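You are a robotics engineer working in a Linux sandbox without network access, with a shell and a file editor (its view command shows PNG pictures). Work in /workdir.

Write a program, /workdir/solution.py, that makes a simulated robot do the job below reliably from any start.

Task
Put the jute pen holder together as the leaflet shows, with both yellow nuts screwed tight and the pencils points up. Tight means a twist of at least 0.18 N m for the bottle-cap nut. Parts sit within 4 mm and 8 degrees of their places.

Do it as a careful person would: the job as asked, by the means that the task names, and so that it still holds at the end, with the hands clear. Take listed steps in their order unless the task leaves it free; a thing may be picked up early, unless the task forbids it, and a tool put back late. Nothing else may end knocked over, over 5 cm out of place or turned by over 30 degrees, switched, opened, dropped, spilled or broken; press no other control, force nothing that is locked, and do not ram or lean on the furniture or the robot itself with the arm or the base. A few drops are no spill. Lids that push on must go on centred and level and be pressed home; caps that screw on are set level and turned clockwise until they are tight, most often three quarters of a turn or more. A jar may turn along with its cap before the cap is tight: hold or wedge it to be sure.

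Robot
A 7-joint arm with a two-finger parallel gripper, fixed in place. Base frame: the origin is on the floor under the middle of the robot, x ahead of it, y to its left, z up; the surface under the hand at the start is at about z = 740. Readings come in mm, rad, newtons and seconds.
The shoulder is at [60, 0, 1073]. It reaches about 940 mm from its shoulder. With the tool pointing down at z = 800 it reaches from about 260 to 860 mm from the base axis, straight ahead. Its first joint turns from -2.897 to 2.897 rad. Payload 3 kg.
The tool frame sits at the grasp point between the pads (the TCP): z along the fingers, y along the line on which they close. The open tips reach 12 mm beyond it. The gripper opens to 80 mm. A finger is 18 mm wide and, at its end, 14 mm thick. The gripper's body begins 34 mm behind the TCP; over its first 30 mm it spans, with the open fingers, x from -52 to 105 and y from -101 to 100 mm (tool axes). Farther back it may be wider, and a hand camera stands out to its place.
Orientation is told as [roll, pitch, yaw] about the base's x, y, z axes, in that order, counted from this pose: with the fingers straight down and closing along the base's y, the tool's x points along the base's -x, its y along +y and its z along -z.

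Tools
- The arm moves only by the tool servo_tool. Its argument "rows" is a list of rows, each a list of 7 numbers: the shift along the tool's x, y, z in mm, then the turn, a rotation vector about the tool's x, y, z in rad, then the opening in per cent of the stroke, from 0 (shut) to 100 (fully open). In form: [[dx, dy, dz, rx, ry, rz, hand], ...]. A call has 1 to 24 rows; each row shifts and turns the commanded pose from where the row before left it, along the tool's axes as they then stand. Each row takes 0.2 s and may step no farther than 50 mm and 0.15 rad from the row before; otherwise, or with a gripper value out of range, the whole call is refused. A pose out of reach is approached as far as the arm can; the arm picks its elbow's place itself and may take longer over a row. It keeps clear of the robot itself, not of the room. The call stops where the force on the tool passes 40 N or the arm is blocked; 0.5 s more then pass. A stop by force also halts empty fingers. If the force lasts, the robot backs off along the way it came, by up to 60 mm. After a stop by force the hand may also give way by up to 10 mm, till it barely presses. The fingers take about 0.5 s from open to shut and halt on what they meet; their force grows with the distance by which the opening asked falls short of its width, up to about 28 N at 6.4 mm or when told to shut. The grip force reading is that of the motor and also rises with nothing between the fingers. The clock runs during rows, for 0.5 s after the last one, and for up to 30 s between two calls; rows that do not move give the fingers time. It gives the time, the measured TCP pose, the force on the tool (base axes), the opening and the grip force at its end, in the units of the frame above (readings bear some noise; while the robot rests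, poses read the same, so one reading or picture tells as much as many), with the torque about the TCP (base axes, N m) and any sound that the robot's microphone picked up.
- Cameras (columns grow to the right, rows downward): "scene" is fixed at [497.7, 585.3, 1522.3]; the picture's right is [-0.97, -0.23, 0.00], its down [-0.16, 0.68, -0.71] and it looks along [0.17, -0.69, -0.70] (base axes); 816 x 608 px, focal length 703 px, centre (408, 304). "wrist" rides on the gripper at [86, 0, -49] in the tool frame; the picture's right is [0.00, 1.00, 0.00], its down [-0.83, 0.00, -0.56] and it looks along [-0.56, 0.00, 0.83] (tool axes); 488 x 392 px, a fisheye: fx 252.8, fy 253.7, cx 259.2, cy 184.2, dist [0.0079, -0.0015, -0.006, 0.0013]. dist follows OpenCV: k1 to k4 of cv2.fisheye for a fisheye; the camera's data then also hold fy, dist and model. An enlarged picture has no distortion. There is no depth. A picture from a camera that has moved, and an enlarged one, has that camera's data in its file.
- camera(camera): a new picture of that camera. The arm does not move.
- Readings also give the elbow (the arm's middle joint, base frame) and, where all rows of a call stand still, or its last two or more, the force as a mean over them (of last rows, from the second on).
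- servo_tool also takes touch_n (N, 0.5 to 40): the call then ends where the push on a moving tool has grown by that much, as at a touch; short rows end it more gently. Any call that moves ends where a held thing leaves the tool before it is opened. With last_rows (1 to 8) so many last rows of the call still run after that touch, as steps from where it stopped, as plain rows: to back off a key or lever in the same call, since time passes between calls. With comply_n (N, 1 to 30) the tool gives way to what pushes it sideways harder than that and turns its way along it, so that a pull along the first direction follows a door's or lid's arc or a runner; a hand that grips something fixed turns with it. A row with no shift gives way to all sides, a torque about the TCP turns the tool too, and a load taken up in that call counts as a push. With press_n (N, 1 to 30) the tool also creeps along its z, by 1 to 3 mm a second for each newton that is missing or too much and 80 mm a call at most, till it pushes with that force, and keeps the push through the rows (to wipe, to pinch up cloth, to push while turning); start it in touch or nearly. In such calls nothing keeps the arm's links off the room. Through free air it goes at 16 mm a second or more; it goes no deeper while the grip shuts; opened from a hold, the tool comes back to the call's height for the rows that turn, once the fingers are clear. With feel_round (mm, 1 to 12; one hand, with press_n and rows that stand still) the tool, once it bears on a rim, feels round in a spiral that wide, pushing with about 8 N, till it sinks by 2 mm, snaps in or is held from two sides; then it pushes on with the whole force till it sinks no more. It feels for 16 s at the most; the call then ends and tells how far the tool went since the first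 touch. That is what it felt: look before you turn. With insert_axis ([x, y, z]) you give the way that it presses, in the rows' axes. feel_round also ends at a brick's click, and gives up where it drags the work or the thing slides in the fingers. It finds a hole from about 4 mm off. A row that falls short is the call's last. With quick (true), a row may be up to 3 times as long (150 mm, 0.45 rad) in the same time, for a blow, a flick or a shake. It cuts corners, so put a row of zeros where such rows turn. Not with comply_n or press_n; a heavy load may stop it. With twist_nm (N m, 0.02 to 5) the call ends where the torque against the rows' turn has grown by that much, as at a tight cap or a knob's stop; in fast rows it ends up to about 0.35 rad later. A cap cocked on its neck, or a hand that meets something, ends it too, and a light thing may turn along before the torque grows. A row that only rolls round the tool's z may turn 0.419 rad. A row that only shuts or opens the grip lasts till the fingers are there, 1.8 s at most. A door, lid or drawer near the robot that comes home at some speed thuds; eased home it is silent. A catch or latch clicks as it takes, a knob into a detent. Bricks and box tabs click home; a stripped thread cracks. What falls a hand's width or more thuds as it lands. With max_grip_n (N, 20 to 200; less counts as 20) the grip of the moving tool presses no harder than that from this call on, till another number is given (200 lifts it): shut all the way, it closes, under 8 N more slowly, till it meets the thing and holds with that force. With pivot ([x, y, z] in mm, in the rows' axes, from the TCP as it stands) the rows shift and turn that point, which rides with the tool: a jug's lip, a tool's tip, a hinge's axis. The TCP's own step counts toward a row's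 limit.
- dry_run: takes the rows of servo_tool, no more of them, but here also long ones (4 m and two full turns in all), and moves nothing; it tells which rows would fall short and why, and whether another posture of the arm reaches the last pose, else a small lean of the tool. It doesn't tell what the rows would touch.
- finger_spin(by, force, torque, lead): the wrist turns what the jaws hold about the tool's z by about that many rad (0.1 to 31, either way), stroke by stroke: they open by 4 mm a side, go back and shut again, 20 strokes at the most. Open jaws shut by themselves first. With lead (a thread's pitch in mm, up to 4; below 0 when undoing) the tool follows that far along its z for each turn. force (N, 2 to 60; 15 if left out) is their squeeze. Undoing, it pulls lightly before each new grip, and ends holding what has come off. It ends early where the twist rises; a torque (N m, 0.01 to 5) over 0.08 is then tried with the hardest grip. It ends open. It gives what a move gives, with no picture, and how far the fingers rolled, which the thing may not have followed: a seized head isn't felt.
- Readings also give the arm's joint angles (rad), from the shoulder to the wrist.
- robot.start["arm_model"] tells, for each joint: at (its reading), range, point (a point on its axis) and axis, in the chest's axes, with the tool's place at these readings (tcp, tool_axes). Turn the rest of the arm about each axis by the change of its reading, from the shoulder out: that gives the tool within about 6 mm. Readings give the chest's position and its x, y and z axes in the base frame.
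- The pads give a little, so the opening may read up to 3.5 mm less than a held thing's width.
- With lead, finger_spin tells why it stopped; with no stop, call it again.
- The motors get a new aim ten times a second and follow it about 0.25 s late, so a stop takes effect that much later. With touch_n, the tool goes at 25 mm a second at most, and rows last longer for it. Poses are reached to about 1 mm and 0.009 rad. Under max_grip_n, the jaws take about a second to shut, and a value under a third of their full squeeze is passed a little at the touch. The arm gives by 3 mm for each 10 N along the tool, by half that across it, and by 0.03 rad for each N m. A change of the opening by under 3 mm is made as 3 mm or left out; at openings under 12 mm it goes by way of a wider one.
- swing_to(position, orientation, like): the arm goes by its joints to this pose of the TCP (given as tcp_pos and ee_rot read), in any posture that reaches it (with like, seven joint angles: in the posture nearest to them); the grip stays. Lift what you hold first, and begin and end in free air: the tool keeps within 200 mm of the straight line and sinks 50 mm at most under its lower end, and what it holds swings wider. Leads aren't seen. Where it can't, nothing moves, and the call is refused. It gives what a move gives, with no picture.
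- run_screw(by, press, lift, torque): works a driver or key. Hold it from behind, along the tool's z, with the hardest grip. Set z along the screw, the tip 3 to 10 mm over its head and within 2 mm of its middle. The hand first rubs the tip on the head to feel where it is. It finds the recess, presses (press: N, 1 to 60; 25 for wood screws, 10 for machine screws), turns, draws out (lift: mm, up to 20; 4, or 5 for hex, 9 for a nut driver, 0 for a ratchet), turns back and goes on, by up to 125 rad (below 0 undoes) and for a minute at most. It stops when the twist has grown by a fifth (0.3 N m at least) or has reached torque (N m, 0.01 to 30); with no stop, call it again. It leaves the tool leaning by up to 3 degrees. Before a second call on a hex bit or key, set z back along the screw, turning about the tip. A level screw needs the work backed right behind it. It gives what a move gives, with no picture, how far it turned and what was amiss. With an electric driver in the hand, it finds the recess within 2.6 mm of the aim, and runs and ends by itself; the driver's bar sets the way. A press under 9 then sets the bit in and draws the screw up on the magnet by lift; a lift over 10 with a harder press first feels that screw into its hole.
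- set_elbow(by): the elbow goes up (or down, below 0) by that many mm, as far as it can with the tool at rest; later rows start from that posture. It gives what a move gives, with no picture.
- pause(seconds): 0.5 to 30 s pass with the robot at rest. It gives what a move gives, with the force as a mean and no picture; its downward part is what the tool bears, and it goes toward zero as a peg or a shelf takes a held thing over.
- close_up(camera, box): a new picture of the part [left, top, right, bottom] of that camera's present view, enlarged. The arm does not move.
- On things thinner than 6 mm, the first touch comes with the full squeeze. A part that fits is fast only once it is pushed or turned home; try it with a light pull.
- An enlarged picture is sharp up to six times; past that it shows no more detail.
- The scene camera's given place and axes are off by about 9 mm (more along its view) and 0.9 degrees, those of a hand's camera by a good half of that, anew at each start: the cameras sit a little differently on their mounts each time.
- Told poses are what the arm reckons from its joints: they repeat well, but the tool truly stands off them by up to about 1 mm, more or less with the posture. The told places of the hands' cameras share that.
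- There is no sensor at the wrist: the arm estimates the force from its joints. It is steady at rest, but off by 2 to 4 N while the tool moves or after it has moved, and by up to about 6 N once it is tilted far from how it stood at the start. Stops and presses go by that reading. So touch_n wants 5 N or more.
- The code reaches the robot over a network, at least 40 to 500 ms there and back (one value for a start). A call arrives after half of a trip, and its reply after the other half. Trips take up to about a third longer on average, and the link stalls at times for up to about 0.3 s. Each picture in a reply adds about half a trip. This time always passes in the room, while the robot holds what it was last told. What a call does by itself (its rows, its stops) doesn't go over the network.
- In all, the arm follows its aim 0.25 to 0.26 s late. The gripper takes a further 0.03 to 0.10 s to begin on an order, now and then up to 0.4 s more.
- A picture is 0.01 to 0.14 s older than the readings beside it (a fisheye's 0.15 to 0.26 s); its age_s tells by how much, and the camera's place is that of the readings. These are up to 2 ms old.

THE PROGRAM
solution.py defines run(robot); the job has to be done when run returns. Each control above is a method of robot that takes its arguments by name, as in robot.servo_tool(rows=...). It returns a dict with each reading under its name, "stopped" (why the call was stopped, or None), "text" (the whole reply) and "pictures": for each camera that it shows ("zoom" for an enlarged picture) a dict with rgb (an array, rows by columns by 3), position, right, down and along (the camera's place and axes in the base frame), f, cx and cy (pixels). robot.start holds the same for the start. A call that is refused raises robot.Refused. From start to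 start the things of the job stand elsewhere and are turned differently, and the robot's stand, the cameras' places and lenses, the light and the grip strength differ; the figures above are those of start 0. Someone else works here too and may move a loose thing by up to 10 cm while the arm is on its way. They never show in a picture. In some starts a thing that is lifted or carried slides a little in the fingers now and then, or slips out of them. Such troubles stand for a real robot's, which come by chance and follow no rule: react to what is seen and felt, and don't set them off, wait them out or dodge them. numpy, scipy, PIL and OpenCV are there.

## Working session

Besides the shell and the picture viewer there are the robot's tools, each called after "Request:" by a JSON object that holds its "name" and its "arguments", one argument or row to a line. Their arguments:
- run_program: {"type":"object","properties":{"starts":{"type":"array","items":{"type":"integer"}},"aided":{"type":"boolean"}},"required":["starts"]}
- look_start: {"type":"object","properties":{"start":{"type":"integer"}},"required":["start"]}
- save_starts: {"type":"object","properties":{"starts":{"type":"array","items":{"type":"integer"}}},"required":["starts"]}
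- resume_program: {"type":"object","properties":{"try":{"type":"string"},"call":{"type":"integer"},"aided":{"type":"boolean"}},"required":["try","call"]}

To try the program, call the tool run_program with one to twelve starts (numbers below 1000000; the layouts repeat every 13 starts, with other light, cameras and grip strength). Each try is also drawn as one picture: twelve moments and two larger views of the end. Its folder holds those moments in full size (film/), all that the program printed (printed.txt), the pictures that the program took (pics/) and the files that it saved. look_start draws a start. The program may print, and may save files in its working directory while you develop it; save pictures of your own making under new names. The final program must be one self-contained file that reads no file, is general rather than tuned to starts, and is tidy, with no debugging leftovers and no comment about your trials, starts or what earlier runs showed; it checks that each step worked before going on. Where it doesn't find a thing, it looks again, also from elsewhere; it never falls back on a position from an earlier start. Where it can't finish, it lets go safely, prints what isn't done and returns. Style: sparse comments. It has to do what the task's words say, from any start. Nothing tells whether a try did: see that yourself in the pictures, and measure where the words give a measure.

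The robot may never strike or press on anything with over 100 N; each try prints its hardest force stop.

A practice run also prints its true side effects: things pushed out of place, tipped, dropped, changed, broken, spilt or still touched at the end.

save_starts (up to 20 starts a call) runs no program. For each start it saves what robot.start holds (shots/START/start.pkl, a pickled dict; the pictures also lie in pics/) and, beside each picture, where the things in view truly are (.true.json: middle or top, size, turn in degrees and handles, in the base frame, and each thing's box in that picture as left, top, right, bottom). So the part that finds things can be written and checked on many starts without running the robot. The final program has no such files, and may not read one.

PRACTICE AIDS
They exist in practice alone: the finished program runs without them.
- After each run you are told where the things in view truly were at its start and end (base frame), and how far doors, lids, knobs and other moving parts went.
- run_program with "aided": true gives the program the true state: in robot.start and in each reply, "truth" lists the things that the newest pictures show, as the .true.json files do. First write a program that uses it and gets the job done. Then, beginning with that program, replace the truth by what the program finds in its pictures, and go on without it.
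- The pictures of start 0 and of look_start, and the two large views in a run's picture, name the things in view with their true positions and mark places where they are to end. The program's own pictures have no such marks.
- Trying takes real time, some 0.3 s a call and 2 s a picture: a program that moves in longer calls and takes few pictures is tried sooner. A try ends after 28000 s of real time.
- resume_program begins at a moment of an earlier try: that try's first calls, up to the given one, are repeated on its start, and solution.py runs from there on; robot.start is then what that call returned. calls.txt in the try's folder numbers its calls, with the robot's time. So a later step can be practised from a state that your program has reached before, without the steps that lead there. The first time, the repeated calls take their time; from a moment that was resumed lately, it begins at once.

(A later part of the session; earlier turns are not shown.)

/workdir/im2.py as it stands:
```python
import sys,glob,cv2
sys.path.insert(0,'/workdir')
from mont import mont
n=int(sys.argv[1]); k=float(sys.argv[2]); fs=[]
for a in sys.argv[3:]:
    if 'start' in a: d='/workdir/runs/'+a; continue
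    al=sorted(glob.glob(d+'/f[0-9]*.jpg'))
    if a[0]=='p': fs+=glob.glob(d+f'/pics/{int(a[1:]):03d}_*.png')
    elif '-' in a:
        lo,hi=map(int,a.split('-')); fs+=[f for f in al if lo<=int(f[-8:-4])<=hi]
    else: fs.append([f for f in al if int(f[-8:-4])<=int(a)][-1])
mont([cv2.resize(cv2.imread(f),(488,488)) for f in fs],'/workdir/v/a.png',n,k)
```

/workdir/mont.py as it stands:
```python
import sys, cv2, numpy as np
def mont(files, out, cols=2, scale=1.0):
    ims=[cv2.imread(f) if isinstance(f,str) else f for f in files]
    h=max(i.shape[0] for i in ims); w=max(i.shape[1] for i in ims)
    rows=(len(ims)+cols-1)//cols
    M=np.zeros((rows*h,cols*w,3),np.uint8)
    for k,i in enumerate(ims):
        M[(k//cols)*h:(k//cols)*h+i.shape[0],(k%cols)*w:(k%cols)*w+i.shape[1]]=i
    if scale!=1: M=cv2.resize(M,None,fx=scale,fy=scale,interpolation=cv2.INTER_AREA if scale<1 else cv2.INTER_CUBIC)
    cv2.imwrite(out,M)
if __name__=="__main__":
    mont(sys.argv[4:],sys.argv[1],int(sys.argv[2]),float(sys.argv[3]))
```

Request:
{"name": "run_program", "arguments": {
  "starts": [210,268,85,263,309,318,303,292,254,256,257,222],
  "aided": true
}}

```text
start 210: the program ran to its end; ended at 1010 s after 634 calls; force stops 0; side effects: none; picture: runs/034_start210/film.png
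truly, at the start (base frame, mm): marble pen holder base middle [613.0, 289.0, 773.0], turned -101.0 degrees; tall twine-wound can middle [613.0, 502.0, 798.0], turned -72.0 degrees; short twine-wound can middle [371.0, 407.0, 775.0], turned 125.0 degrees; white cotton reel middle [591.0, 583.0, 757.0], turned -76.0 degrees; white cotton reel middle [758.0, 528.0, 757.0], turned 46.0 degrees; plywood yoke middle [729.0, 244.0, 758.0], turned -95.0 degrees; red bangle middle [524.0, -23.0, 746.0], turned -152.0 degrees; green bangle middle [406.0, -7.0, 746.0], turned -159.0 degrees; green bangle middle [404.0, 96.0, 746.0], turned 97.0 degrees; red bangle middle [535.0, 76.0, 746.0], turned 17.0 degrees; orange divider middle [711.0, 452.0, 772.0], turned -95.0 degrees; blue divider middle [755.0, 448.0, 772.0], turned -95.0 degrees; red colouring pencil middle [685.0, 28.0, 758.0], turned 175.0 degrees; yellow colouring pencil middle [720.0, 25.0, 758.0], turned -5.0 degrees; blue colouring pencil middle [648.0, 31.0, 758.0], turned -5.0 degrees; bottle-cap nut middle [479.0, 210.0, 747.0], turned -11.0 degrees
truly, at the end (base frame, mm): marble pen holder base middle [612.0, 290.0, 773.0], turned -101.0 degrees; tall twine-wound can middle [634.0, 319.0, 816.0], turned -85.0 degrees; short twine-wound can middle [621.0, 255.0, 793.0], turned 110.0 degrees; white cotton reel middle [648.0, 390.0, 775.0], turned -178.0 degrees; plywood yoke middle [629.0, 286.0, 794.0], turned -101.0 degrees; red bangle middle [635.0, 320.0, 803.0], turned -104.0 degrees; green bangle middle [622.0, 254.0, 803.0], turned 140.0 degrees; green bangle middle [634.0, 319.0, 815.0], turned 107.0 degrees; red bangle middle [622.0, 255.0, 815.0], turned -55.0 degrees; orange divider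 middle [621.0, 256.0, 816.0], turned -102.0 degrees; blue divider middle [621.0, 255.0, 816.0], turned -11.0 degrees; red colouring pencil middle [580.0, 339.0, 828.0], turned -8.0 degrees; yellow colouring pencil middle [571.0, 298.0, 828.0], turned 65.0 degrees; blue colouring pencil middle [563.0, 258.0, 828.0], turned 65.0 degrees; bottle-cap nut middle [607.0, 184.0, 804.0], turned -55.0 degrees; bottle-cap nut middle [649.0, 390.0, 804.0], turned 99.0 degrees
calls 634 clock 1009.4 left 0 setbacks 0

start 268: the program ran to its end; ended at 1210 s after 700 calls; force stops 1, the hardest at 40 N; side effects: none; picture: runs/034_start268/film.png
truly, at the start (base frame, mm): marble pen holder base middle [591.0, 185.0, 773.0], turned -89.0 degrees; tall twine-wound can middle [344.0, 453.0, 798.0], turned -23.0 degrees; short twine-wound can middle [596.0, 483.0, 775.0], turned -33.0 degrees; white cotton reel middle [702.0, 475.0, 757.0], turned -173.0 degrees; white cotton reel middle [415.0, 22.0, 757.0], turned -138.0 degrees; plywood yoke middle [708.0, 182.0, 758.0], turned -83.0 degrees; red bangle middle [527.0, -107.0, 746.0], turned -113.0 degrees; green bangle middle [513.0, -234.0, 746.0], turned -117.0 degrees; green bangle middle [419.0, 93.0, 746.0], turned -73.0 degrees; red bangle middle [624.0, -115.0, 746.0], turned 89.0 degrees; orange divider middle [647.0, 381.0, 772.0], turned -83.0 degrees; blue divider middle [690.0, 387.0, 772.0], turned -83.0 degrees; red colouring pencil middle [711.0, -39.0, 758.0], turned -173.0 degrees; yellow colouring pencil middle [745.0, -34.0, 758.0], turned 7.0 degrees; blue colouring pencil middle [673.0, -43.0, 758.0], turned 7.0 degrees; bottle-cap nut middle [404.0, 349.0, 747.0], turned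 -31.0 degrees
truly, at the end (base frame, mm): marble pen holder base middle [592.0, 187.0, 773.0], turned -90.0 degrees; tall twine-wound can middle [608.0, 221.0, 816.0], turned 28.0 degrees; short twine-wound can middle [609.0, 154.0, 793.0], turned -68.0 degrees; white cotton reel middle [609.0, 82.0, 775.0], turned -114.0 degrees; white cotton reel middle [609.0, 292.0, 775.0], turned -86.0 degrees; plywood yoke middle [609.0, 187.0, 794.0], turned -90.0 degrees; red bangle middle [609.0, 222.0, 803.0], turned -83.0 degrees; green bangle middle [608.0, 222.0, 815.0], turned -67.0 degrees; green bangle middle [608.0, 155.0, 803.0], turned -133.0 degrees; red bangle middle [608.0, 155.0, 815.0], turned 70.0 degrees; orange divider middle [610.0, 153.0, 816.0], turned -90.0 degrees; blue divider middle [610.0, 152.0, 816.0], turned 0.0 degrees; red colouring pencil middle [552.0, 228.0, 828.0], turned 27.0 degrees; yellow colouring pencil middle [551.0, 186.0, 828.0], turned 58.0 degrees; blue colouring pencil middle [552.0, 145.0, 828.0], turned 51.0 degrees; bottle-cap nut middle [608.0, 292.0, 804.0], turned -102.0 degrees
Trying to fit the short can: the short can slipped out.
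calls 700 clock 1210.1 left 0 setbacks 1

start 85: the program ran to its end; ended at 1297 s after 644 calls; force stops 0; side effects: none; picture: runs/034_start85/film.png
truly, at the start (base frame, mm): marble pen holder base middle [531.0, 382.0, 773.0], turned -106.0 degrees; tall twine-wound can middle [620.0, 639.0, 798.0], turned -77.0 degrees; short twine-wound can middle [499.0, 581.0, 775.0], turned -118.0 degrees; white cotton reel middle [349.0, 494.0, 757.0], turned 67.0 degrees; white cotton reel middle [706.0, 609.0, 757.0], turned -147.0 degrees; plywood yoke middle [682.0, 325.0, 758.0], turned -94.0 degrees; red bangle middle [673.0, 217.0, 746.0], turned -72.0 degrees; green bangle middle [731.0, 22.0, 746.0], turned -91.0 degrees; green bangle middle [314.0, 57.0, 746.0], turned 83.0 degrees; red bangle middle [488.0, 158.0, 746.0], turned 93.0 degrees; orange divider middle [659.0, 532.0, 772.0], turned -94.0 degrees; blue divider middle [703.0, 529.0, 772.0], turned -94.0 degrees; red colouring pencil middle [644.0, 108.0, 758.0], turned 176.0 degrees; yellow colouring pencil middle [678.0, 105.0, 758.0], turned -4.0 degrees; blue colouring pencil middle [606.0, 110.0, 758.0], turned -4.0 degrees; bottle-cap nut middle [377.0, 386.0, 747.0], turned 40.0 degrees
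truly, at the end (base frame, mm): marble pen holder base middle [530.0, 383.0, 773.0], turned -106.0 degrees; tall twine-wound can middle [554.0, 411.0, 816.0], turned -43.0 degrees; short twine-wound can middle [536.0, 347.0, 793.0], turned -136.0 degrees; white cotton reel middle [515.0, 277.0, 775.0], turned 147.0 degrees; plywood yoke middle [545.0, 379.0, 794.0], turned -107.0 degrees; red bangle middle [536.0, 347.0, 815.0], turned -19.0 degrees; green bangle middle [553.0, 410.0, 815.0], turned -58.0 degrees; green bangle middle [536.0, 346.0, 803.0], turned 6.0 degrees; red bangle middle [554.0, 410.0, 803.0], turned 116.0 degrees; orange divider middle [535.0, 347.0, 816.0], turned -106.0 degrees; blue divider middle [534.0, 346.0, 816.0], turned -16.0 degrees; red colouring pencil middle [502.0, 434.0, 828.0], turned -1.0 degrees; yellow colouring pencil middle [491.0, 394.0, 828.0], turned 95.0 degrees; blue colouring pencil middle [478.0, 355.0, 828.0], turned 77.0 degrees; bottle-cap nut middle [575.0, 479.0, 804.0], turned 17.0 degrees; bottle-cap nut middle [515.0, 278.0, 804.0], turned 70.0 degrees
calls 644 clock 1296.9 left 0 setbacks 0

start 263: the program ran to its end; ended at 1059 s after 685 calls; force stops 0; side effects: none; picture: runs/034_start263/film.png
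truly, at the start (base frame, mm): marble pen holder base middle [508.0, 405.0, 773.0], turned -88.0 degrees; tall twine-wound can middle [293.0, 559.0, 798.0], turned -110.0 degrees; short twine-wound can middle [367.0, 645.0, 775.0], turned -180.0 degrees; white cotton reel middle [336.0, 451.0, 757.0], turned 21.0 degrees; white cotton reel middle [377.0, 229.0, 757.0], turned -142.0 degrees; plywood yoke middle [662.0, 361.0, 758.0], turned -90.0 degrees; red bangle middle [325.0, 367.0, 746.0], turned 68.0 degrees; green bangle middle [311.0, 167.0, 746.0], turned 179.0 degrees; green bangle middle [449.0, 170.0, 746.0], turned 99.0 degrees; red bangle middle [781.0, 153.0, 746.0], turned 171.0 degrees; orange divider middle [626.0, 567.0, 772.0], turned -90.0 degrees; blue divider middle [670.0, 566.0, 772.0], turned -90.0 degrees; red colouring pencil middle [636.0, 142.0, 758.0], turned 180.0 degrees; yellow colouring pencil middle [670.0, 142.0, 758.0], turned 0.0 degrees; blue colouring pencil middle [598.0, 142.0, 758.0], turned 0.0 degrees; bottle-cap nut middle [472.0, 706.0, 747.0], turned -72.0 degrees
truly, at the end (base frame, mm): marble pen holder base middle [506.0, 405.0, 773.0], turned -89.0 degrees; tall twine-wound can middle [522.0, 438.0, 816.0], turned -139.0 degrees; short twine-wound can middle [524.0, 373.0, 793.0], turned 163.0 degrees; white cotton reel middle [525.0, 301.0, 775.0], turned -88.0 degrees; white cotton reel middle [521.0, 510.0, 775.0], turned -155.0 degrees; plywood yoke middle [522.0, 405.0, 794.0], turned -89.0 degrees; red bangle middle [521.0, 438.0, 803.0], turned 58.0 degrees; green bangle middle [525.0, 373.0, 803.0], turned 99.0 degrees; green bangle middle [521.0, 438.0, 815.0], turned 120.0 degrees; red bangle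 middle [525.0, 373.0, 815.0], turned -138.0 degrees; orange divider middle [524.0, 373.0, 816.0], turned -89.0 degrees; blue divider middle [524.0, 373.0, 816.0], turned 1.0 degrees; red colouring pencil middle [465.0, 446.0, 828.0], turned 4.0 degrees; yellow colouring pencil middle [465.0, 405.0, 828.0], turned 76.0 degrees; blue colouring pencil middle [466.0, 363.0, 828.0], turned 76.0 degrees; bottle-cap nut middle [520.0, 511.0, 804.0], turned 137.0 degrees
Trying to fit the reel: the reel slipped out.
calls 685 clock 1059.0 left 0 setbacks 1

start 309: the program ran to its end; ended at 1053 s after 623 calls; force stops 0; side effects: none; picture: runs/034_start309/film.png
truly, at the start (base frame, mm): marble pen holder base middle [713.0, 172.0, 773.0], turned -94.0 degrees; tall twine-wound can middle [779.0, 463.0, 798.0], turned -134.0 degrees; short twine-wound can middle [672.0, 370.0, 775.0], turned -139.0 degrees; white cotton reel middle [712.0, 465.0, 757.0], turned 104.0 degrees; white cotton reel middle [490.0, 102.0, 757.0], turned 65.0 degrees; plywood yoke middle [843.0, 174.0, 758.0], turned -90.0 degrees; red bangle middle [531.0, 211.0, 746.0], turned 150.0 degrees; green bangle middle [643.0, -58.0, 746.0], turned 71.0 degrees; green bangle middle [579.0, 96.0, 746.0], turned -2.0 degrees; red bangle middle [500.0, -89.0, 746.0], turned 122.0 degrees; orange divider middle [805.0, 379.0, 772.0], turned -90.0 degrees; blue divider middle [849.0, 379.0, 772.0], turned -90.0 degrees; red colouring pencil middle [820.0, -46.0, 758.0], turned -180.0 degrees; yellow colouring pencil middle [854.0, -45.0, 758.0], turned 0.0 degrees; blue colouring pencil middle [782.0, -46.0, 758.0], turned 0.0 degrees; bottle-cap nut middle [522.0,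 457.0, 747.0], turned -154.0 degrees
truly, at the end (base frame, mm): marble pen holder base middle [712.0, 173.0, 773.0], turned -94.0 degrees; tall twine-wound can middle [732.0, 204.0, 816.0], turned -107.0 degrees; short twine-wound can middle [725.0, 139.0, 793.0], turned -156.0 degrees; white cotton reel middle [720.0, 68.0, 775.0], turned 120.0 degrees; white cotton reel middle [737.0, 277.0, 775.0], turned 101.0 degrees; plywood yoke middle [728.0, 171.0, 794.0], turned -94.0 degrees; red bangle middle [726.0, 139.0, 815.0], turned 76.0 degrees; green bangle middle [731.0, 204.0, 815.0], turned 96.0 degrees; green bangle middle [727.0, 140.0, 803.0], turned -66.0 degrees; red bangle middle [732.0, 204.0, 803.0], turned 148.0 degrees; orange divider middle [726.0, 139.0, 816.0], turned -94.0 degrees; blue divider middle [726.0, 138.0, 816.0], turned -5.0 degrees; red colouring pencil middle [675.0, 218.0, 828.0], turned 18.0 degrees; yellow colouring pencil middle [668.0, 176.0, 829.0], turned 48.0 degrees; blue colouring pencil middle [668.0, 135.0, 829.0], turned 59.0 degrees; bottle-cap nut middle [720.0, 67.0, 804.0], turned 109.0 degrees
calls 623 clock 1053.1 left 0 setbacks 0

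start 318: the program ran to its end; ended at 1100 s after 702 calls; force stops 0; side effects: none; picture: runs/034_start318/film.png
truly, at the start (base frame, mm): marble pen holder base middle [517.0, 451.0, 773.0], turned -83.0 degrees; tall twine-wound can middle [303.0, 542.0, 798.0], turned 152.0 degrees; short twine-wound can middle [318.0, 667.0, 775.0], turned -55.0 degrees; white cotton reel middle [548.0, 632.0, 757.0], turned -8.0 degrees; white cotton reel middle [515.0, 710.0, 757.0], turned -127.0 degrees; plywood yoke middle [637.0, 457.0, 758.0], turned -88.0 degrees; red bangle middle [295.0, 454.0, 746.0], turned -94.0 degrees; green bangle middle [318.0, 342.0, 746.0], turned 82.0 degrees; green bangle middle [491.0, 187.0, 746.0], turned 69.0 degrees; red bangle middle [830.0, 216.0, 746.0], turned -9.0 degrees; orange divider middle [592.0, 660.0, 772.0], turned -88.0 degrees; blue divider middle [635.0, 662.0, 772.0], turned -88.0 degrees; red colouring pencil middle [622.0, 237.0, 758.0], turned -178.0 degrees; yellow colouring pencil middle [656.0, 238.0, 758.0], turned 2.0 degrees; blue colouring pencil middle [584.0, 235.0, 758.0], turned 2.0 degrees; bottle-cap nut middle [383.0, 531.0, 747.0], turned 92.0 degrees
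truly, at the end (base frame, mm): marble pen holder base middle [516.0, 452.0, 773.0], turned -83.0 degrees; tall twine-wound can middle [528.0, 486.0, 816.0], turned 130.0 degrees; short twine-wound can middle [537.0, 421.0, 793.0], turned -74.0 degrees; white cotton reel middle [520.0, 558.0, 775.0], turned -100.0 degrees; white cotton reel middle [545.0, 350.0, 775.0], turned -69.0 degrees; plywood yoke middle [533.0, 453.0, 794.0], turned -83.0 degrees; red bangle middle [528.0, 487.0, 803.0], turned -106.0 degrees; green bangle middle [537.0, 421.0, 803.0], turned -12.0 degrees; green bangle middle [528.0, 485.0, 815.0], turned 67.0 degrees; red bangle middle [537.0, 422.0, 815.0], turned 60.0 degrees; orange divider middle [538.0, 421.0, 816.0], turned -82.0 degrees; blue divider middle [538.0, 421.0, 816.0], turned 7.0 degrees; red colouring pencil middle [471.0, 488.0, 828.0], turned 4.0 degrees; yellow colouring pencil middle [476.0, 447.0, 828.0], turned 82.0 degrees; blue colouring pencil middle [480.0, 405.0, 828.0], turned 76.0 degrees; bottle-cap nut middle [520.0, 558.0, 804.0], turned 81.0 degrees
Trying to fit the nut: the nut slipped out.
Trying to fit the yellow pencil: the yellow pencil slipped out.
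calls 702 clock 1100.0 left 0 setbacks 2

start 303: the program ran to its end; ended at 1171 s after 742 calls; force stops 0; side effects: none; picture: runs/034_start303/film.png
truly, at the start (base frame, mm): marble pen holder base middle [488.0, 563.0, 773.0], turned -55.0 degrees; tall twine-wound can middle [261.0, 650.0, 798.0], turned -169.0 degrees; short twine-wound can middle [348.0, 542.0, 775.0], turned -25.0 degrees; white cotton reel middle [283.0, 441.0, 757.0], turned 63.0 degrees; white cotton reel middle [341.0, 744.0, 757.0], turned -2.0 degrees; plywood yoke middle [588.0, 630.0, 758.0], turned -52.0 degrees; red bangle middle [372.0, 332.0, 746.0], turned -95.0 degrees; green bangle middle [455.0, 266.0, 746.0], turned -116.0 degrees; green bangle middle [589.0, 413.0, 746.0], turned 35.0 degrees; red bangle middle [628.0, 328.0, 746.0], turned -116.0 degrees; orange divider middle [432.0, 769.0, 772.0], turned -52.0 degrees; blue divider middle [467.0, 796.0, 772.0], turned -52.0 degrees; red colouring pencil middle [704.0, 442.0, 758.0], turned -142.0 degrees; yellow colouring pencil middle [731.0, 463.0, 758.0], turned 38.0 degrees; blue colouring pencil middle [674.0, 419.0, 758.0], turned 38.0 degrees; bottle-cap nut middle [185.0, 744.0, 747.0], turned -125.0 degrees
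truly, at the end (base frame, mm): marble pen holder base middle [487.0, 563.0, 773.0], turned -56.0 degrees; tall twine-wound can middle [482.0, 600.0, 816.0], turned 175.0 degrees; short twine-wound can middle [518.0, 544.0, 793.0], turned -29.0 degrees; white cotton reel middle [441.0, 659.0, 775.0], turned 110.0 degrees; white cotton reel middle [559.0, 486.0, 775.0], turned 12.0 degrees; plywood yoke middle [500.0, 573.0, 794.0], turned -56.0 degrees; red bangle middle [483.0, 600.0, 803.0], turned -32.0 degrees; green bangle middle [518.0, 544.0, 803.0], turned -163.0 degrees; green bangle middle [481.0, 601.0, 815.0], turned 71.0 degrees; red bangle middle [517.0, 544.0, 815.0], turned -143.0 degrees; orange divider middle [518.0, 542.0, 816.0], turned 127.0 degrees; blue divider middle [518.0, 543.0, 816.0], turned 35.0 degrees; red colouring pencil middle [430.0, 572.0, 829.0], turned 55.0 degrees; yellow colouring pencil middle [453.0, 541.0, 828.0], turned 88.0 degrees; blue colouring pencil middle [476.0, 506.0, 828.0], turned 85.0 degrees; bottle-cap nut middle [441.0, 659.0, 804.0], turned 17.0 degrees
Trying to fit the reel: the reel slipped out.
Trying to fit the green bangle: the green bangle slipped out.
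calls 742 clock 1171.2 left 0 setbacks 2

start 292: the program ran to its end; ended at 1093 s after 638 calls; force stops 0; side effects: none; picture: runs/034_start292/film.png
truly, at the start (base frame, mm): marble pen holder base middle [517.0, 451.0, 773.0], turned -83.0 degrees; tall twine-wound can middle [303.0, 542.0, 798.0], turned 152.0 degrees; short twine-wound can middle [318.0, 667.0, 775.0], turned -55.0 degrees; white cotton reel middle [548.0, 632.0, 757.0], turned -8.0 degrees; white cotton reel middle [515.0, 710.0, 757.0], turned -127.0 degrees; plywood yoke middle [637.0, 457.0, 758.0], turned -88.0 degrees; red bangle middle [295.0, 455.0, 746.0], turned -94.0 degrees; green bangle middle [318.0, 342.0, 746.0], turned 82.0 degrees; green bangle middle [491.0, 187.0, 746.0], turned 69.0 degrees; red bangle middle [830.0, 216.0, 746.0], turned -9.0 degrees; orange divider middle [591.0, 660.0, 772.0], turned -88.0 degrees; blue divider middle [635.0, 662.0, 772.0], turned -88.0 degrees; red colouring pencil middle [622.0, 237.0, 758.0], turned -178.0 degrees; yellow colouring pencil middle [656.0, 238.0, 758.0], turned 2.0 degrees; blue colouring pencil middle [584.0, 235.0, 758.0], turned 2.0 degrees; bottle-cap nut middle [383.0, 531.0, 747.0], turned 92.0 degrees
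truly, at the end (base frame, mm): marble pen holder base middle [516.0, 452.0, 773.0], turned -84.0 degrees; tall twine-wound can middle [528.0, 486.0, 816.0], turned 128.0 degrees; short twine-wound can middle [535.0, 421.0, 793.0], turned -80.0 degrees; white cotton reel middle [520.0, 559.0, 775.0], turned -101.0 degrees; plywood yoke middle [531.0, 453.0, 794.0], turned -84.0 degrees; red bangle middle [528.0, 488.0, 803.0], turned -108.0 degrees; green bangle middle [536.0, 422.0, 803.0], turned -12.0 degrees; green bangle middle [529.0, 486.0, 815.0], turned 66.0 degrees; red bangle middle [535.0, 422.0, 815.0], turned 57.0 degrees; orange divider middle [534.0, 420.0, 816.0], turned -82.0 degrees; blue divider middle [535.0, 419.0, 816.0], turned 6.0 degrees; red colouring pencil middle [470.0, 490.0, 828.0], turned 11.0 degrees; yellow colouring pencil middle [475.0, 447.0, 828.0], turned 81.0 degrees; blue colouring pencil middle [479.0, 405.0, 828.0], turned 83.0 degrees; bottle-cap nut middle [520.0, 558.0, 804.0], turned 107.0 degrees; bottle-cap nut middle [543.0, 349.0, 804.0], turned -153.0 degrees
calls 638 clock 1092.9 left 0 setbacks 0

start 254: the program ran to its end; ended at 1272 s after 650 calls; force stops 0; side effects: none; picture: runs/034_start254/film.png
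truly, at the start (base frame, mm): marble pen holder base middle [531.0, 382.0, 773.0], turned -106.0 degrees; tall twine-wound can middle [620.0, 639.0, 798.0], turned -77.0 degrees; short twine-wound can middle [499.0, 581.0, 775.0], turned -118.0 degrees; white cotton reel middle [349.0, 494.0, 757.0], turned 67.0 degrees; white cotton reel middle [706.0, 609.0, 757.0], turned -147.0 degrees; plywood yoke middle [682.0, 325.0, 758.0], turned -94.0 degrees; red bangle middle [673.0, 217.0, 746.0], turned -72.0 degrees; green bangle middle [731.0, 22.0, 746.0], turned -91.0 degrees; green bangle middle [314.0, 57.0, 746.0], turned 83.0 degrees; red bangle middle [488.0, 158.0, 746.0], turned 93.0 degrees; orange divider middle [659.0, 532.0, 772.0], turned -94.0 degrees; blue divider middle [703.0, 529.0, 772.0], turned -94.0 degrees; red colouring pencil middle [644.0, 108.0, 758.0], turned 176.0 degrees; yellow colouring pencil middle [678.0, 105.0, 758.0], turned -4.0 degrees; blue colouring pencil middle [606.0, 110.0, 758.0], turned -4.0 degrees; bottle-cap nut middle [377.0, 386.0, 747.0], turned 40.0 degrees
truly, at the end (base frame, mm): marble pen holder base middle [531.0, 382.0, 773.0], turned -106.0 degrees; tall twine-wound can middle [555.0, 410.0, 816.0], turned -44.0 degrees; short twine-wound can middle [537.0, 347.0, 793.0], turned -137.0 degrees; white cotton reel middle [576.0, 479.0, 775.0], turned 42.0 degrees; white cotton reel middle [516.0, 278.0, 775.0], turned -112.0 degrees; plywood yoke middle [547.0, 378.0, 794.0], turned -106.0 degrees; red bangle middle [537.0, 347.0, 815.0], turned -80.0 degrees; green bangle middle [555.0, 409.0, 815.0], turned -57.0 degrees; green bangle middle [538.0, 348.0, 803.0], turned 6.0 degrees; red bangle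 middle [555.0, 409.0, 803.0], turned 117.0 degrees; orange divider middle [536.0, 347.0, 816.0], turned -106.0 degrees; blue divider middle [537.0, 347.0, 816.0], turned -17.0 degrees; red colouring pencil middle [503.0, 434.0, 828.0], turned 11.0 degrees; yellow colouring pencil middle [492.0, 394.0, 828.0], turned 95.0 degrees; blue colouring pencil middle [481.0, 357.0, 829.0], turned 76.0 degrees; bottle-cap nut middle [576.0, 479.0, 804.0], turned 25.0 degrees
calls 650 clock 1272.2 left 0 setbacks 0

start 256: the program ran to its end; ended at 1155 s after 651 calls; force stops 0; side effects: none; picture: runs/034_start256/film.png
truly, at the start (base frame, mm): marble pen holder base middle [589.0, 275.0, 773.0], turned -83.0 degrees; tall twine-wound can middle [663.0, 498.0, 798.0], turned -116.0 degrees; short twine-wound can middle [444.0, 515.0, 775.0], turned -165.0 degrees; white cotton reel middle [590.0, 526.0, 757.0], turned -92.0 degrees; white cotton reel middle [827.0, 419.0, 757.0], turned 110.0 degrees; plywood yoke middle [772.0, 256.0, 758.0], turned -94.0 degrees; red bangle middle [422.0, 341.0, 746.0], turned -152.0 degrees; green bangle middle [404.0, 53.0, 746.0], turned -60.0 degrees; green bangle middle [617.0, 81.0, 746.0], turned 131.0 degrees; red bangle middle [493.0, -85.0, 746.0], turned -1.0 degrees; orange divider middle [749.0, 463.0, 772.0], turned -94.0 degrees; blue divider middle [793.0, 460.0, 772.0], turned -94.0 degrees; red colouring pencil middle [732.0, 39.0, 758.0], turned 176.0 degrees; yellow colouring pencil middle [766.0, 37.0, 758.0], turned -4.0 degrees; blue colouring pencil middle [695.0, 42.0, 758.0], turned -4.0 degrees; bottle-cap nut middle [482.0, 61.0, 747.0], turned -14.0 degrees
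truly, at the end (base frame, mm): marble pen holder base middle [589.0, 275.0, 773.0], turned -83.0 degrees; tall twine-wound can middle [602.0, 310.0, 816.0], turned -131.0 degrees; short twine-wound can middle [607.0, 244.0, 793.0], turned 169.0 degrees; white cotton reel middle [593.0, 381.0, 775.0], turned 174.0 degrees; white cotton reel middle [616.0, 173.0, 775.0], turned -57.0 degrees; plywood yoke middle [604.0, 277.0, 794.0], turned -84.0 degrees; red bangle middle [608.0, 245.0, 815.0], turned 124.0 degrees; green bangle middle [608.0, 244.0, 803.0], turned -114.0 degrees; green bangle middle [601.0, 310.0, 815.0], turned -173.0 degrees; red bangle middle [602.0, 309.0, 803.0], turned 35.0 degrees; orange divider middle [607.0, 243.0, 816.0], turned -84.0 degrees; blue divider middle [607.0, 243.0, 816.0], turned 6.0 degrees; red colouring pencil middle [543.0, 312.0, 828.0], turned 29.0 degrees; yellow colouring pencil middle [549.0, 271.0, 829.0], turned 63.0 degrees; blue colouring pencil middle [552.0, 229.0, 828.0], turned 58.0 degrees; bottle-cap nut middle [593.0, 381.0, 804.0], turned 18.0 degrees
calls 651 clock 1155.2 left 0 setbacks 0

start 257: the program ran to its end; ended at 1027 s after 631 calls; force stops 0; side effects: none; picture: runs/034_start257/film.png
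truly, at the start (base frame, mm): marble pen holder base middle [713.0, 172.0, 773.0], turned -94.0 degrees; tall twine-wound can middle [779.0, 463.0, 798.0], turned -134.0 degrees; short twine-wound can middle [672.0, 370.0, 775.0], turned -139.0 degrees; white cotton reel middle [712.0, 465.0, 757.0], turned 104.0 degrees; white cotton reel middle [490.0, 102.0, 757.0], turned 65.0 degrees; plywood yoke middle [843.0, 174.0, 758.0], turned -90.0 degrees; red bangle middle [531.0, 211.0, 746.0], turned 150.0 degrees; green bangle middle [643.0, -58.0, 746.0], turned 71.0 degrees; green bangle middle [579.0, 96.0, 746.0], turned -2.0 degrees; red bangle middle [500.0, -89.0, 746.0], turned 122.0 degrees; orange divider middle [805.0, 379.0, 772.0], turned -90.0 degrees; blue divider middle [849.0, 379.0, 772.0], turned -90.0 degrees; red colouring pencil middle [820.0, -45.0, 758.0], turned -180.0 degrees; yellow colouring pencil middle [854.0, -45.0, 758.0], turned 0.0 degrees; blue colouring pencil middle [782.0, -46.0, 758.0], turned 0.0 degrees; bottle-cap nut middle [522.0, 457.0, 747.0], turned -154.0 degrees
truly, at the end (base frame, mm): marble pen holder base middle [713.0, 173.0, 773.0], turned -95.0 degrees; tall twine-wound can middle [732.0, 204.0, 816.0], turned -106.0 degrees; short twine-wound can middle [725.0, 140.0, 793.0], turned -154.0 degrees; white cotton reel middle [721.0, 68.0, 775.0], turned 120.0 degrees; white cotton reel middle [737.0, 276.0, 775.0], turned 100.0 degrees; plywood yoke middle [729.0, 172.0, 794.0], turned -94.0 degrees; red bangle middle [724.0, 139.0, 815.0], turned 75.0 degrees; green bangle middle [731.0, 204.0, 815.0], turned 96.0 degrees; green bangle middle [724.0, 140.0, 803.0], turned -70.0 degrees; red bangle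 middle [732.0, 203.0, 803.0], turned 147.0 degrees; orange divider middle [725.0, 140.0, 816.0], turned -93.0 degrees; blue divider middle [725.0, 140.0, 816.0], turned -5.0 degrees; red colouring pencil middle [674.0, 218.0, 828.0], turned 18.0 degrees; yellow colouring pencil middle [672.0, 176.0, 828.0], turned 48.0 degrees; blue colouring pencil middle [668.0, 135.0, 828.0], turned 58.0 degrees; bottle-cap nut middle [720.0, 68.0, 804.0], turned 125.0 degrees
calls 631 clock 1027.1 left 0 setbacks 0

start 222: the program ran to its end; ended at 986 s after 621 calls; force stops 0; side effects: none; picture: runs/034_start222/film.png
truly, at the start (base frame, mm): marble pen holder base middle [281.0, -543.0, 773.0], turned 176.0 degrees; tall twine-wound can middle [551.0, -402.0, 798.0], turned 43.0 degrees; short twine-wound can middle [478.0, -555.0, 775.0], turned -91.0 degrees; white cotton reel middle [353.0, -367.0, 757.0], turned 56.0 degrees; white cotton reel middle [553.0, -591.0, 757.0], turned 168.0 degrees; plywood yoke middle [278.0, -686.0, 758.0], turned 178.0 degrees; red bangle middle [113.0, -444.0, 746.0], turned -2.0 degrees; green bangle middle [68.0, -548.0, 746.0], turned 11.0 degrees; green bangle middle [-15.0, -701.0, 746.0], turned -96.0 degrees; red bangle middle [129.0, -315.0, 746.0], turned 60.0 degrees; orange divider middle [485.0, -658.0, 772.0], turned 178.0 degrees; blue divider middle [483.0, -702.0, 772.0], turned 178.0 degrees; red colouring pencil middle [60.0, -653.0, 758.0], turned 88.0 degrees; yellow colouring pencil middle [59.0, -688.0, 758.0], turned -92.0 degrees; blue colouring pencil middle [62.0, -616.0, 758.0], turned -92.0 degrees; bottle-cap nut middle [264.0, -408.0, 747.0], turned 65.0 degrees
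truly, at the end (base frame, mm): marble pen holder base middle [282.0, -543.0, 773.0], turned 176.0 degrees; tall twine-wound can middle [314.0, -560.0, 816.0], turned 19.0 degrees; short twine-wound can middle [247.0, -556.0, 793.0], turned -119.0 degrees; white cotton reel middle [385.0, -565.0, 775.0], turned 61.0 degrees; white cotton reel middle [176.0, -552.0, 775.0], turned -135.0 degrees; plywood yoke middle [280.0, -559.0, 794.0], turned 176.0 degrees; red bangle middle [247.0, -555.0, 815.0], turned -65.0 degrees; green bangle middle [247.0, -556.0, 803.0], turned -13.0 degrees; green bangle middle [314.0, -560.0, 815.0], turned 0.0 degrees; red bangle middle [314.0, -559.0, 803.0], turned 76.0 degrees; orange divider middle [246.0, -556.0, 816.0], turned 166.0 degrees; blue divider middle [246.0, -555.0, 816.0], turned -99.0 degrees; red colouring pencil middle [326.0, -505.0, 828.0], turned -67.0 degrees; yellow colouring pencil middle [285.0, -502.0, 828.0], turned -30.0 degrees; blue colouring pencil middle [242.0, -498.0, 829.0], turned -36.0 degrees; bottle-cap nut middle [176.0, -552.0, 804.0], turned 44.0 degrees
calls 621 clock 986.1 left 0 setbacks 0
```

```bash
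cd /workdir && grep -n "stopped" runs/034_start268/log.txt | grep -v -i "grown\|touch" | cut -c1-250; echo; awk '/STEP fit the orange/,/STEP fit the red pencil/' runs/034_start222/log.txt | cut -c1-150
```

```text
50:[  65  130.0]   stopped: stopped in row 2: the held thing left the tool; the commanded pose is now the measured one F [-1.2, -2.6, 1.2] T [0.08, -0.26, 0.11]
52:[  68  135.2]   stopped: stopped in row 5: the held thing left the tool; the commanded pose is now the measured one F [0.1, 1.6, 2.3] T [-0.28, -0.05, 0.1]
111:[ 118  214.9]   stopped: stopped in row 2: the held thing left the tool; the commanded pose is now the measured one F [-2.4, 1.5, 1.0] T [-0.17, -0.34, 0.13]
112:[ 119  216.3]   stopped: stopped in row 2: the held thing left the tool; the commanded pose is now the measured one F [-2.8, 0.2, 0.7] T [-0.09, -0.49, 0.09]
141:[ 146  257.0]   stopped: stopped in row 2: the held thing left the tool; the commanded pose is now the measured one F [-1.8, 0.8, 1.7] T [0.0, -0.28, 0.32]
337:[ 329  585.6]   stopped: stopped in row 3: the torque grew by the amount asked; the commanded pose is now the measured one F [-1.7, -2.9, -1.2] T [0.44, -0.26, 0.11]
340:[ 331  589.5]   stopped: stopped in row 1: the force on the tool passed its limit at 40 N (the readings are from after the stop); the commanded pose is now the measured one F [1.1, 0.1, -0.3] T [0.19, -0.16, 0.15]
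344:[ 336  595.9]   stopped: stopped in row 2: the torque grew by the amount asked; the commanded pose is now the measured one F [-0.8, -0.5, 2.2] T [0.29, -0.08, 0.04]
428:[ 417  764.3]   stopped: stopped in row 3: the torque grew by the amount asked; the commanded pose is now the measured one F [0.3, 0.2, 0.1] T [-0.08, 0.0, -0.2]
434:[ 422  773.1]   stopped: stopped in row 3: the torque grew by the amount asked; the commanded pose is now the measured one F [1.4, -0.1, 0.4] T [-0.03, -0.11, -0.19]

[ 479  769.4] === STEP fit the orange divider [33. 16. 48.]
[ 479  769.4] STATE orange divider
[ 479  769.4]   plan c0.6+0.4 w4 at [-13.   0.  51.] tilt 10 pick hd -179 roll -0 op 18 rm 12.0 slack 46
[ 484  777.1]     fit orange divider sh 0.96 d [-0.93 -0.06  0.14] deg [-0.   0.  -0.1] 0.1s
[ 484  777.1]         truth err [-0.87  0.18  0.08] tilt 0 mine 0.0
[ 486  781.3]       move ok err [-0.42 -0.72  0.07] mrad [-3.  6. -4.] F [0.3, -1.0, 1.1] touch
[ 487  782.5]       grip (-10,) -> 3.5 33.8 F [0.2, 0.0, 1.3]
[ 489  785.1]   taken width 3.5
[ 489  785.1]   put seat [33. 16. 48.] c0.3 hd 180 op 12 rm 3.3 lift 0
[ 494  791.2]     fit orange divider sh 0.76 d [-0.    0.09  0.2 ] deg [ 0.1 -0.  -0.3] 0.2s
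[ 494  791.2]         truth err [-0.63 -0.35 -0.09] tilt 0 mine 0.3
[ 494  791.2]     fit base           sh 0.78 d [-0.22  0.31  0.31] deg [ 0. -0. -0.] 0.3s
[ 494  791.2]         truth err [-0.8   0.89  0.46] tilt 0 mine 0.0
[ 496  794.0]     fit orange divider sh 0.87 d [ 0.   -0.05  0.03] deg [ 0.1 -0.   0.1] 0.2s
[ 496  794.0]         truth err [-0.13  0.45  0.83] tilt 0 mine 0.6
[ 496  794.0]     fit short can      sh 0.95 d [ 0.02  0.59 -0.11] deg [0. 0. 0.] 0.1s
[ 496  794.0]         truth err [0.21 0.78 0.05] tilt 0 mine 0.0
[ 496  794.0]   sight (88, 'short can') foot 103.5 offset [ 0.02  0.59 -0.  ]
[ 499  799.1]       move ok err [-0.33 -0.59 -0.14] mrad [-2. -3.  3.] F [-0.2, -1.8, 1.2] touch
[ 500  799.1]     fit orange divider sh 0.80 d [-0.   -0.04  0.72] deg [-0.1  0.  -0.3] 0.2s
[ 500  799.1]         truth err [-0.93 -0.07  1.  ] tilt 0 mine 0.2
[ 500  799.1]   passed foot 81.6
[ 501  801.7]       move ok err [ 0.6  -0.7  -0.48] mrad [0. 0. 0.] F [0.1, -0.9, 1.3] touch
[ 502  803.4]       move ok err [-0.2  -0.7   0.72] mrad [ 0.  2. -0.] F [-0.2, 0.1, 4.1] touch
[ 502  803.4]   lowered foot 47.7 F [-0.2, 0.1, 4.1]
[ 503  804.7]       grip (13,) -> 13.8 0.0 F [0.0, 0.4, 5.4]
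[ 506  807.3]     fit orange divider sh 0.94 d [ 0.01 -1.03  0.31] deg [-0.   0.4  0.1] 0.2s
[ 506  807.3]         truth err [-0.8   0.16  0.47] tilt 0 mine 0.4
[ 506  807.3]   traced True
[ 506  807.3] === STEP fit the blue divider [33. 16. 48.]
[ 506  807.3] STATE blue divider
[ 506  807.3]   plan c0.4+1.0 w50 at [ 0.  0. 51.] tilt -20 pick hd -89 roll -0 op 64 rm 12.0 slack 35
[ 511  813.6]     fit blue divider   sh 1.00 d [-0.11  0.42 -0.12] deg [ 0.  0. -0.] 0.1s
[ 511  813.6]         truth err [-0.01  0.55 -0.19] tilt 0 mine 0.0
[ 513  817.7]       move ok err [-0.24  0.13  0.67] mrad [-4. -2. -0.] F [1.8, 0.4, 0.1] touch
[ 514  818.9]       grip (36,) -> 49.2 34.0 F [1.2, 0.5, 0.6]
[ 516  821.5]   taken width 49.2
[ 516  821.5]   put seat [33. 16. 48.] c0.5 hd 0 op 58 rm 5.5 lift 0
[ 519  830.2]       SWING posture off [ 0.08 -0.   -0.09 -0.    0.03  0.01 -0.02]
[ 521  831.4]     fit blue divider   sh 0.84 d [ 0.01 -0.04 -0.07] deg [-0.2 -0.   0.1] 0.2s
[ 521  831.4]         truth err [-0.06  0.34  0.01] tilt 0 mine 0.1
[ 521  831.4]     fit base           sh 0.62 d [-0.1  -0.38  0.03] deg [-0.  0. -0.] 0.3s
[ 521  831.4]         truth err [-0.89  0.52  0.18] tilt 0 mine 0.0
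[ 523  834.1]     fit blue divider   sh 0.85 d [-0.    0.01  0.02] deg [-0.  0. -0.] 0.2s
[ 523  834.1]         truth err [0.07 0.58 0.22] tilt 0 mine 0.0
[ 523  834.1]     fit orange divider sh 0.71 d [ 0.07 -0.64 -0.  ] deg [ 0.4 -0.  -0. ] 0.2s
[ 523  834.1]         truth err [-0.84  0.37  0.15] tilt 0 mine 0.4
[ 523  834.1]   sight (104, 'orange divider') foot 119.0 offset [ 0.07 -0.64 -0.  ]
[ 526  839.3]       move ok err [ 0.38  0.37 -0.19] mrad [-0. -1. -3.] F [-0.2, -1.7, 1.6] touch
[ 527  839.3]     fit blue divider   sh 0.71 d [-0.01 -0.01  0.01] deg [-0.  0. -0.] 0.2s
[ 527  839.3]         truth err [-0.35  0.66  0.17] tilt 0 mine 0.1
[ 527  839.3]   passed foot 96.8
[ 529  841.3]     fit blue divider   sh 0.59 d [0.   0.   0.04] deg [ 0.  -0.  -0.1] 0.2s
[ 529  841.3]         truth err [-0.38  0.32  0.32] tilt 0 mine 0.1
[ 529  841.3]     fit orange divider sh 0.83 d [ 0.08 -0.5   0.01] deg [0.5 0.  0.1] 0.2s
[ 529  841.3]         truth err [-0.83  0.31  0.17] tilt 0 mine 0.5
[ 529  841.3]   sight (76.0, 'orange divider') foot 83.9 offset [ 0.08 -0.5   0.  ]
[ 532  846.4]       move ok err [-0.43 -0.16 -0.04] mrad [-1.  0. -3.] F [-0.2, -1.8, 1.2] touch
[ 533  846.4]     fit blue divider   sh 0.51 d [-0.    0.01 -0.04] deg [-0. -0.  0.] 0.2s
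[ 533  846.4]         truth err [-0.12  0.1   0.04] tilt 0 mine 0.1
[ 533  846.4]   passed foot 68.9
[ 534  848.3]       move ok err [ 0.1  -0.3  -0.28] mrad [ 0. -0. -2.] F [-0.3, -2.2, 2.1] touch
[ 535  849.9]       move ok err [-0.1   0.3   0.52] mrad [ 2. -0.  1.] F [-0.3, -0.8, 2.5] touch
[ 535  849.9]   lowered foot 47.5 F [-0.3, -0.8, 2.5]
[ 536  851.0]       grip (58,) -> 58.2 0.1 F [-0.2, -1.5, 0.4]
[ 539  853.6]     fit blue divider   sh 0.48 d [-1.25  0.67 -0.17] deg [-0.6 -0.6 -4.7] 0.2s
[ 539  853.6]         truth err [-0.16  0.48 -0.01] tilt 0 mine 0.9
[ 539  853.6]         truth err [-0.16 -0.52 -0.01] tilt 0 mine 0.9
[ 539  853.6]   traced True
[ 539  853.6] === STEP fit the red pencil [-42. -41.  20.]
```

```bash
cd /workdir && python im2.py 3 0.9 034_start222 529 533 539 && cat an.py | head -50; sed -n 325,346p runs/034_start268/log.txt | cut -c1-200
```

```text
import sys,re
import numpy as np
num=lambda s:np.array([float(x) for x in re.findall(r'-?\d+\.?\d*',s)])
for r in sys.argv[1:]:
    print('#####',r); out=''; last=None; best={}
    def flush():
        global out,best
        for (c,k),(sh,e) in best.items(): out+=f' {k[:1] if k!=kind else ""}{int(sh*100)}'+(f'(e{e:.1f})' if e>1.6 else '')
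        best={}
    for l in open(f'runs/{r}/log.txt'):
        if not l.startswith('['): continue
        c=int(l[1:5]); b=l[14:].strip()
        if b.startswith('fit '):
            k=b[4:].split(' sh ')[0].strip(); sh=float(b.split(' sh ')[1][:4])
            if best and c!=list(best)[0][0]: flush()
            last=(c,k) if sh>best.get((c,k),(-1,))[0]+(0.1 if (c,k) in best else 0) else None
            if last: best[last]=(sh,0)
            continue
        if b.startswith('truth err'):
            if last: e=np.linalg.norm(num(b.split('tilt')[0])); best[last]=(best[last][0],min(e,best[last][1] or 99))
            continue
        flush()
        if '=== STEP' in b: print(out); kind=b.split(' the ')[1].split(' [')[0]; out=f'{c:4d} {"TIGHTEN" if "tighten" in b else kind:14s}'
        elif b.startswith('plan '): out+=' '+re.sub(r' w\d+ at.*tilt (\S+) pick.*rm (\S+) slack',r' t\1 rm\2 sl',b[5:])+':'
        elif b.startswith('put'): out+=' |put '+re.sub(r'.*\] (c\S+) .* rm (\S+) lift ',r'\1 rm\2 l',b)+':'
        elif b.startswith('move STOP') and 'touch' in b: out+=f' STOP{num(b)[2]:.0f}'
        elif b.startswith('passed'): out+=' >'
        elif b.startswith('lowered'): out+=' low'+b.split()[2]
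        elif b.startswith('traced'): out+=' '+b.split()[1]
        elif b.startswith('STATE surveyed'): out=out[:19]
        elif b.startswith('twist'): out+=' '+b[6:]
        elif any(k in b for k in ('SETBACK','SEARCH','SOUND','stopped:','tight after','sideways','blockers','CONFIRM','planning','FORCED','touch error')): out+=' <'+b[:130 if 'CONFIRM' in b else 70]+'>'
    flush(); print(out)
[ 317  550.7]       grip (36,) -> 36.0 0.1 F [-2.6, 1.2, 2.0] T [-0.17, -0.4, 0.13] off [ 0.21 -0.21  0.12]
[ 317  550.7]   twist .
[ 319  556.3]       grip (16,) -> 29.4 29.7 F [-1.0, 0.4, 0.1] T [-0.09, -0.13, -0.01] off [ 0.  -0.1  0. ]
[ 320  560.5]       move ok err [0.01 0.19 0.4 ] mrad [ 0. -0.  6.] F [-0.5, -2.4, 3.3] T [0.14, -0.04, 0.41]
[ 321  561.8]       grip (36,) -> 36.3 0.0 F [-0.1, -2.4, 3.6] T [0.3, -0.01, 0.09] off [0.01 0.09 0.1 ]
[ 321  561.8]   twist .
[ 323  567.6]       grip (16,) -> 29.0 28.7 F [-1.6, -0.9, 0.3] T [0.14, -0.21, 0.01] off [ 0.  -0.2 -0.1]
[ 324  571.5]       move ok err [-0.59 -0.31 -0.62] mrad [1. 2. 4.] F [-3.8, -3.3, -0.3] T [-0.18, -0.11, 0.16]
[ 325  576.5]       move ok err [-0.89  0.19  0.28] mrad [ 1.  3. 10.] F [-6.0, 1.0, 2.1] T [0.22, -0.34, 0.65]
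[ 326  578.2]       grip (36,) -> 36.0 0.1 F [-1.5, 0.1, 0.4] T [0.11, -0.25, 0.21] off [-0.89  0.19  0.28]
[ 326  578.2]   twist -
[ 328  584.2]       grip (16,) -> 29.4 28.9 F [-3.5, -4.0, -0.6] T [0.05, -0.07, -0.01] off [-0.1 -0.6 -0.1]
[ 329  585.6]   stopped: stopped in row 3: the torque grew by the amount asked; the commanded pose is now the measured one F [-1.7, -2.9, -1.2] T [0.44, -0.26, 0.11]
[ 329  585.6]       move STOP err [-0.09 -1.21  0.18] mrad [  5.   2. 248.] F [-1.7, -2.9, -1.2] T [0.44, -0.26, 0.11]
[ 330  588.1]       move ok err [-0.39 -2.31  0.28] mrad [ 0.  0. 13.] F [-2.0, -8.3, 1.5] T [0.47, -0.29, 0.45]
[ 331  589.5]   stopped: stopped in row 1: the force on the tool passed its limit at 40 N (the readings are from after the stop); the commanded pose is now the measured one F [1.1, 0.1, -0.3] T [0.19,
[ 332  590.6]       grip (36,) -> 36.6 0.1 F [-1.1, -0.8, 0.3] T [0.16, -0.02, 0.22] off [-0.7 -1.1  0.1]
[ 332  590.6]   twist T
[ 335  594.8]       grip (16,) -> 29.4 29.1 F [-0.1, -1.3, 0.6] T [0.2, -0.03, 0.39] off [ 0.  -0.1  0. ]
[ 336  595.9]   stopped: stopped in row 2: the torque grew by the amount asked; the commanded pose is now the measured one F [-0.8, -0.5, 2.2] T [0.29, -0.08, 0.04]
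[ 336  595.9]       move STOP err [0.21 0.49 0.28] mrad [  0.  -4. 283.] F [-0.8, -0.5, 2.2] T [0.29, -0.08, 0.04]
[ 337  598.4]       move ok err [ 0.41 -0.21  0.98] mrad [ 5.  5. 11.] F [-2.2, -1.0, 2.6] T [0.07, -0.31, 0.49]
```

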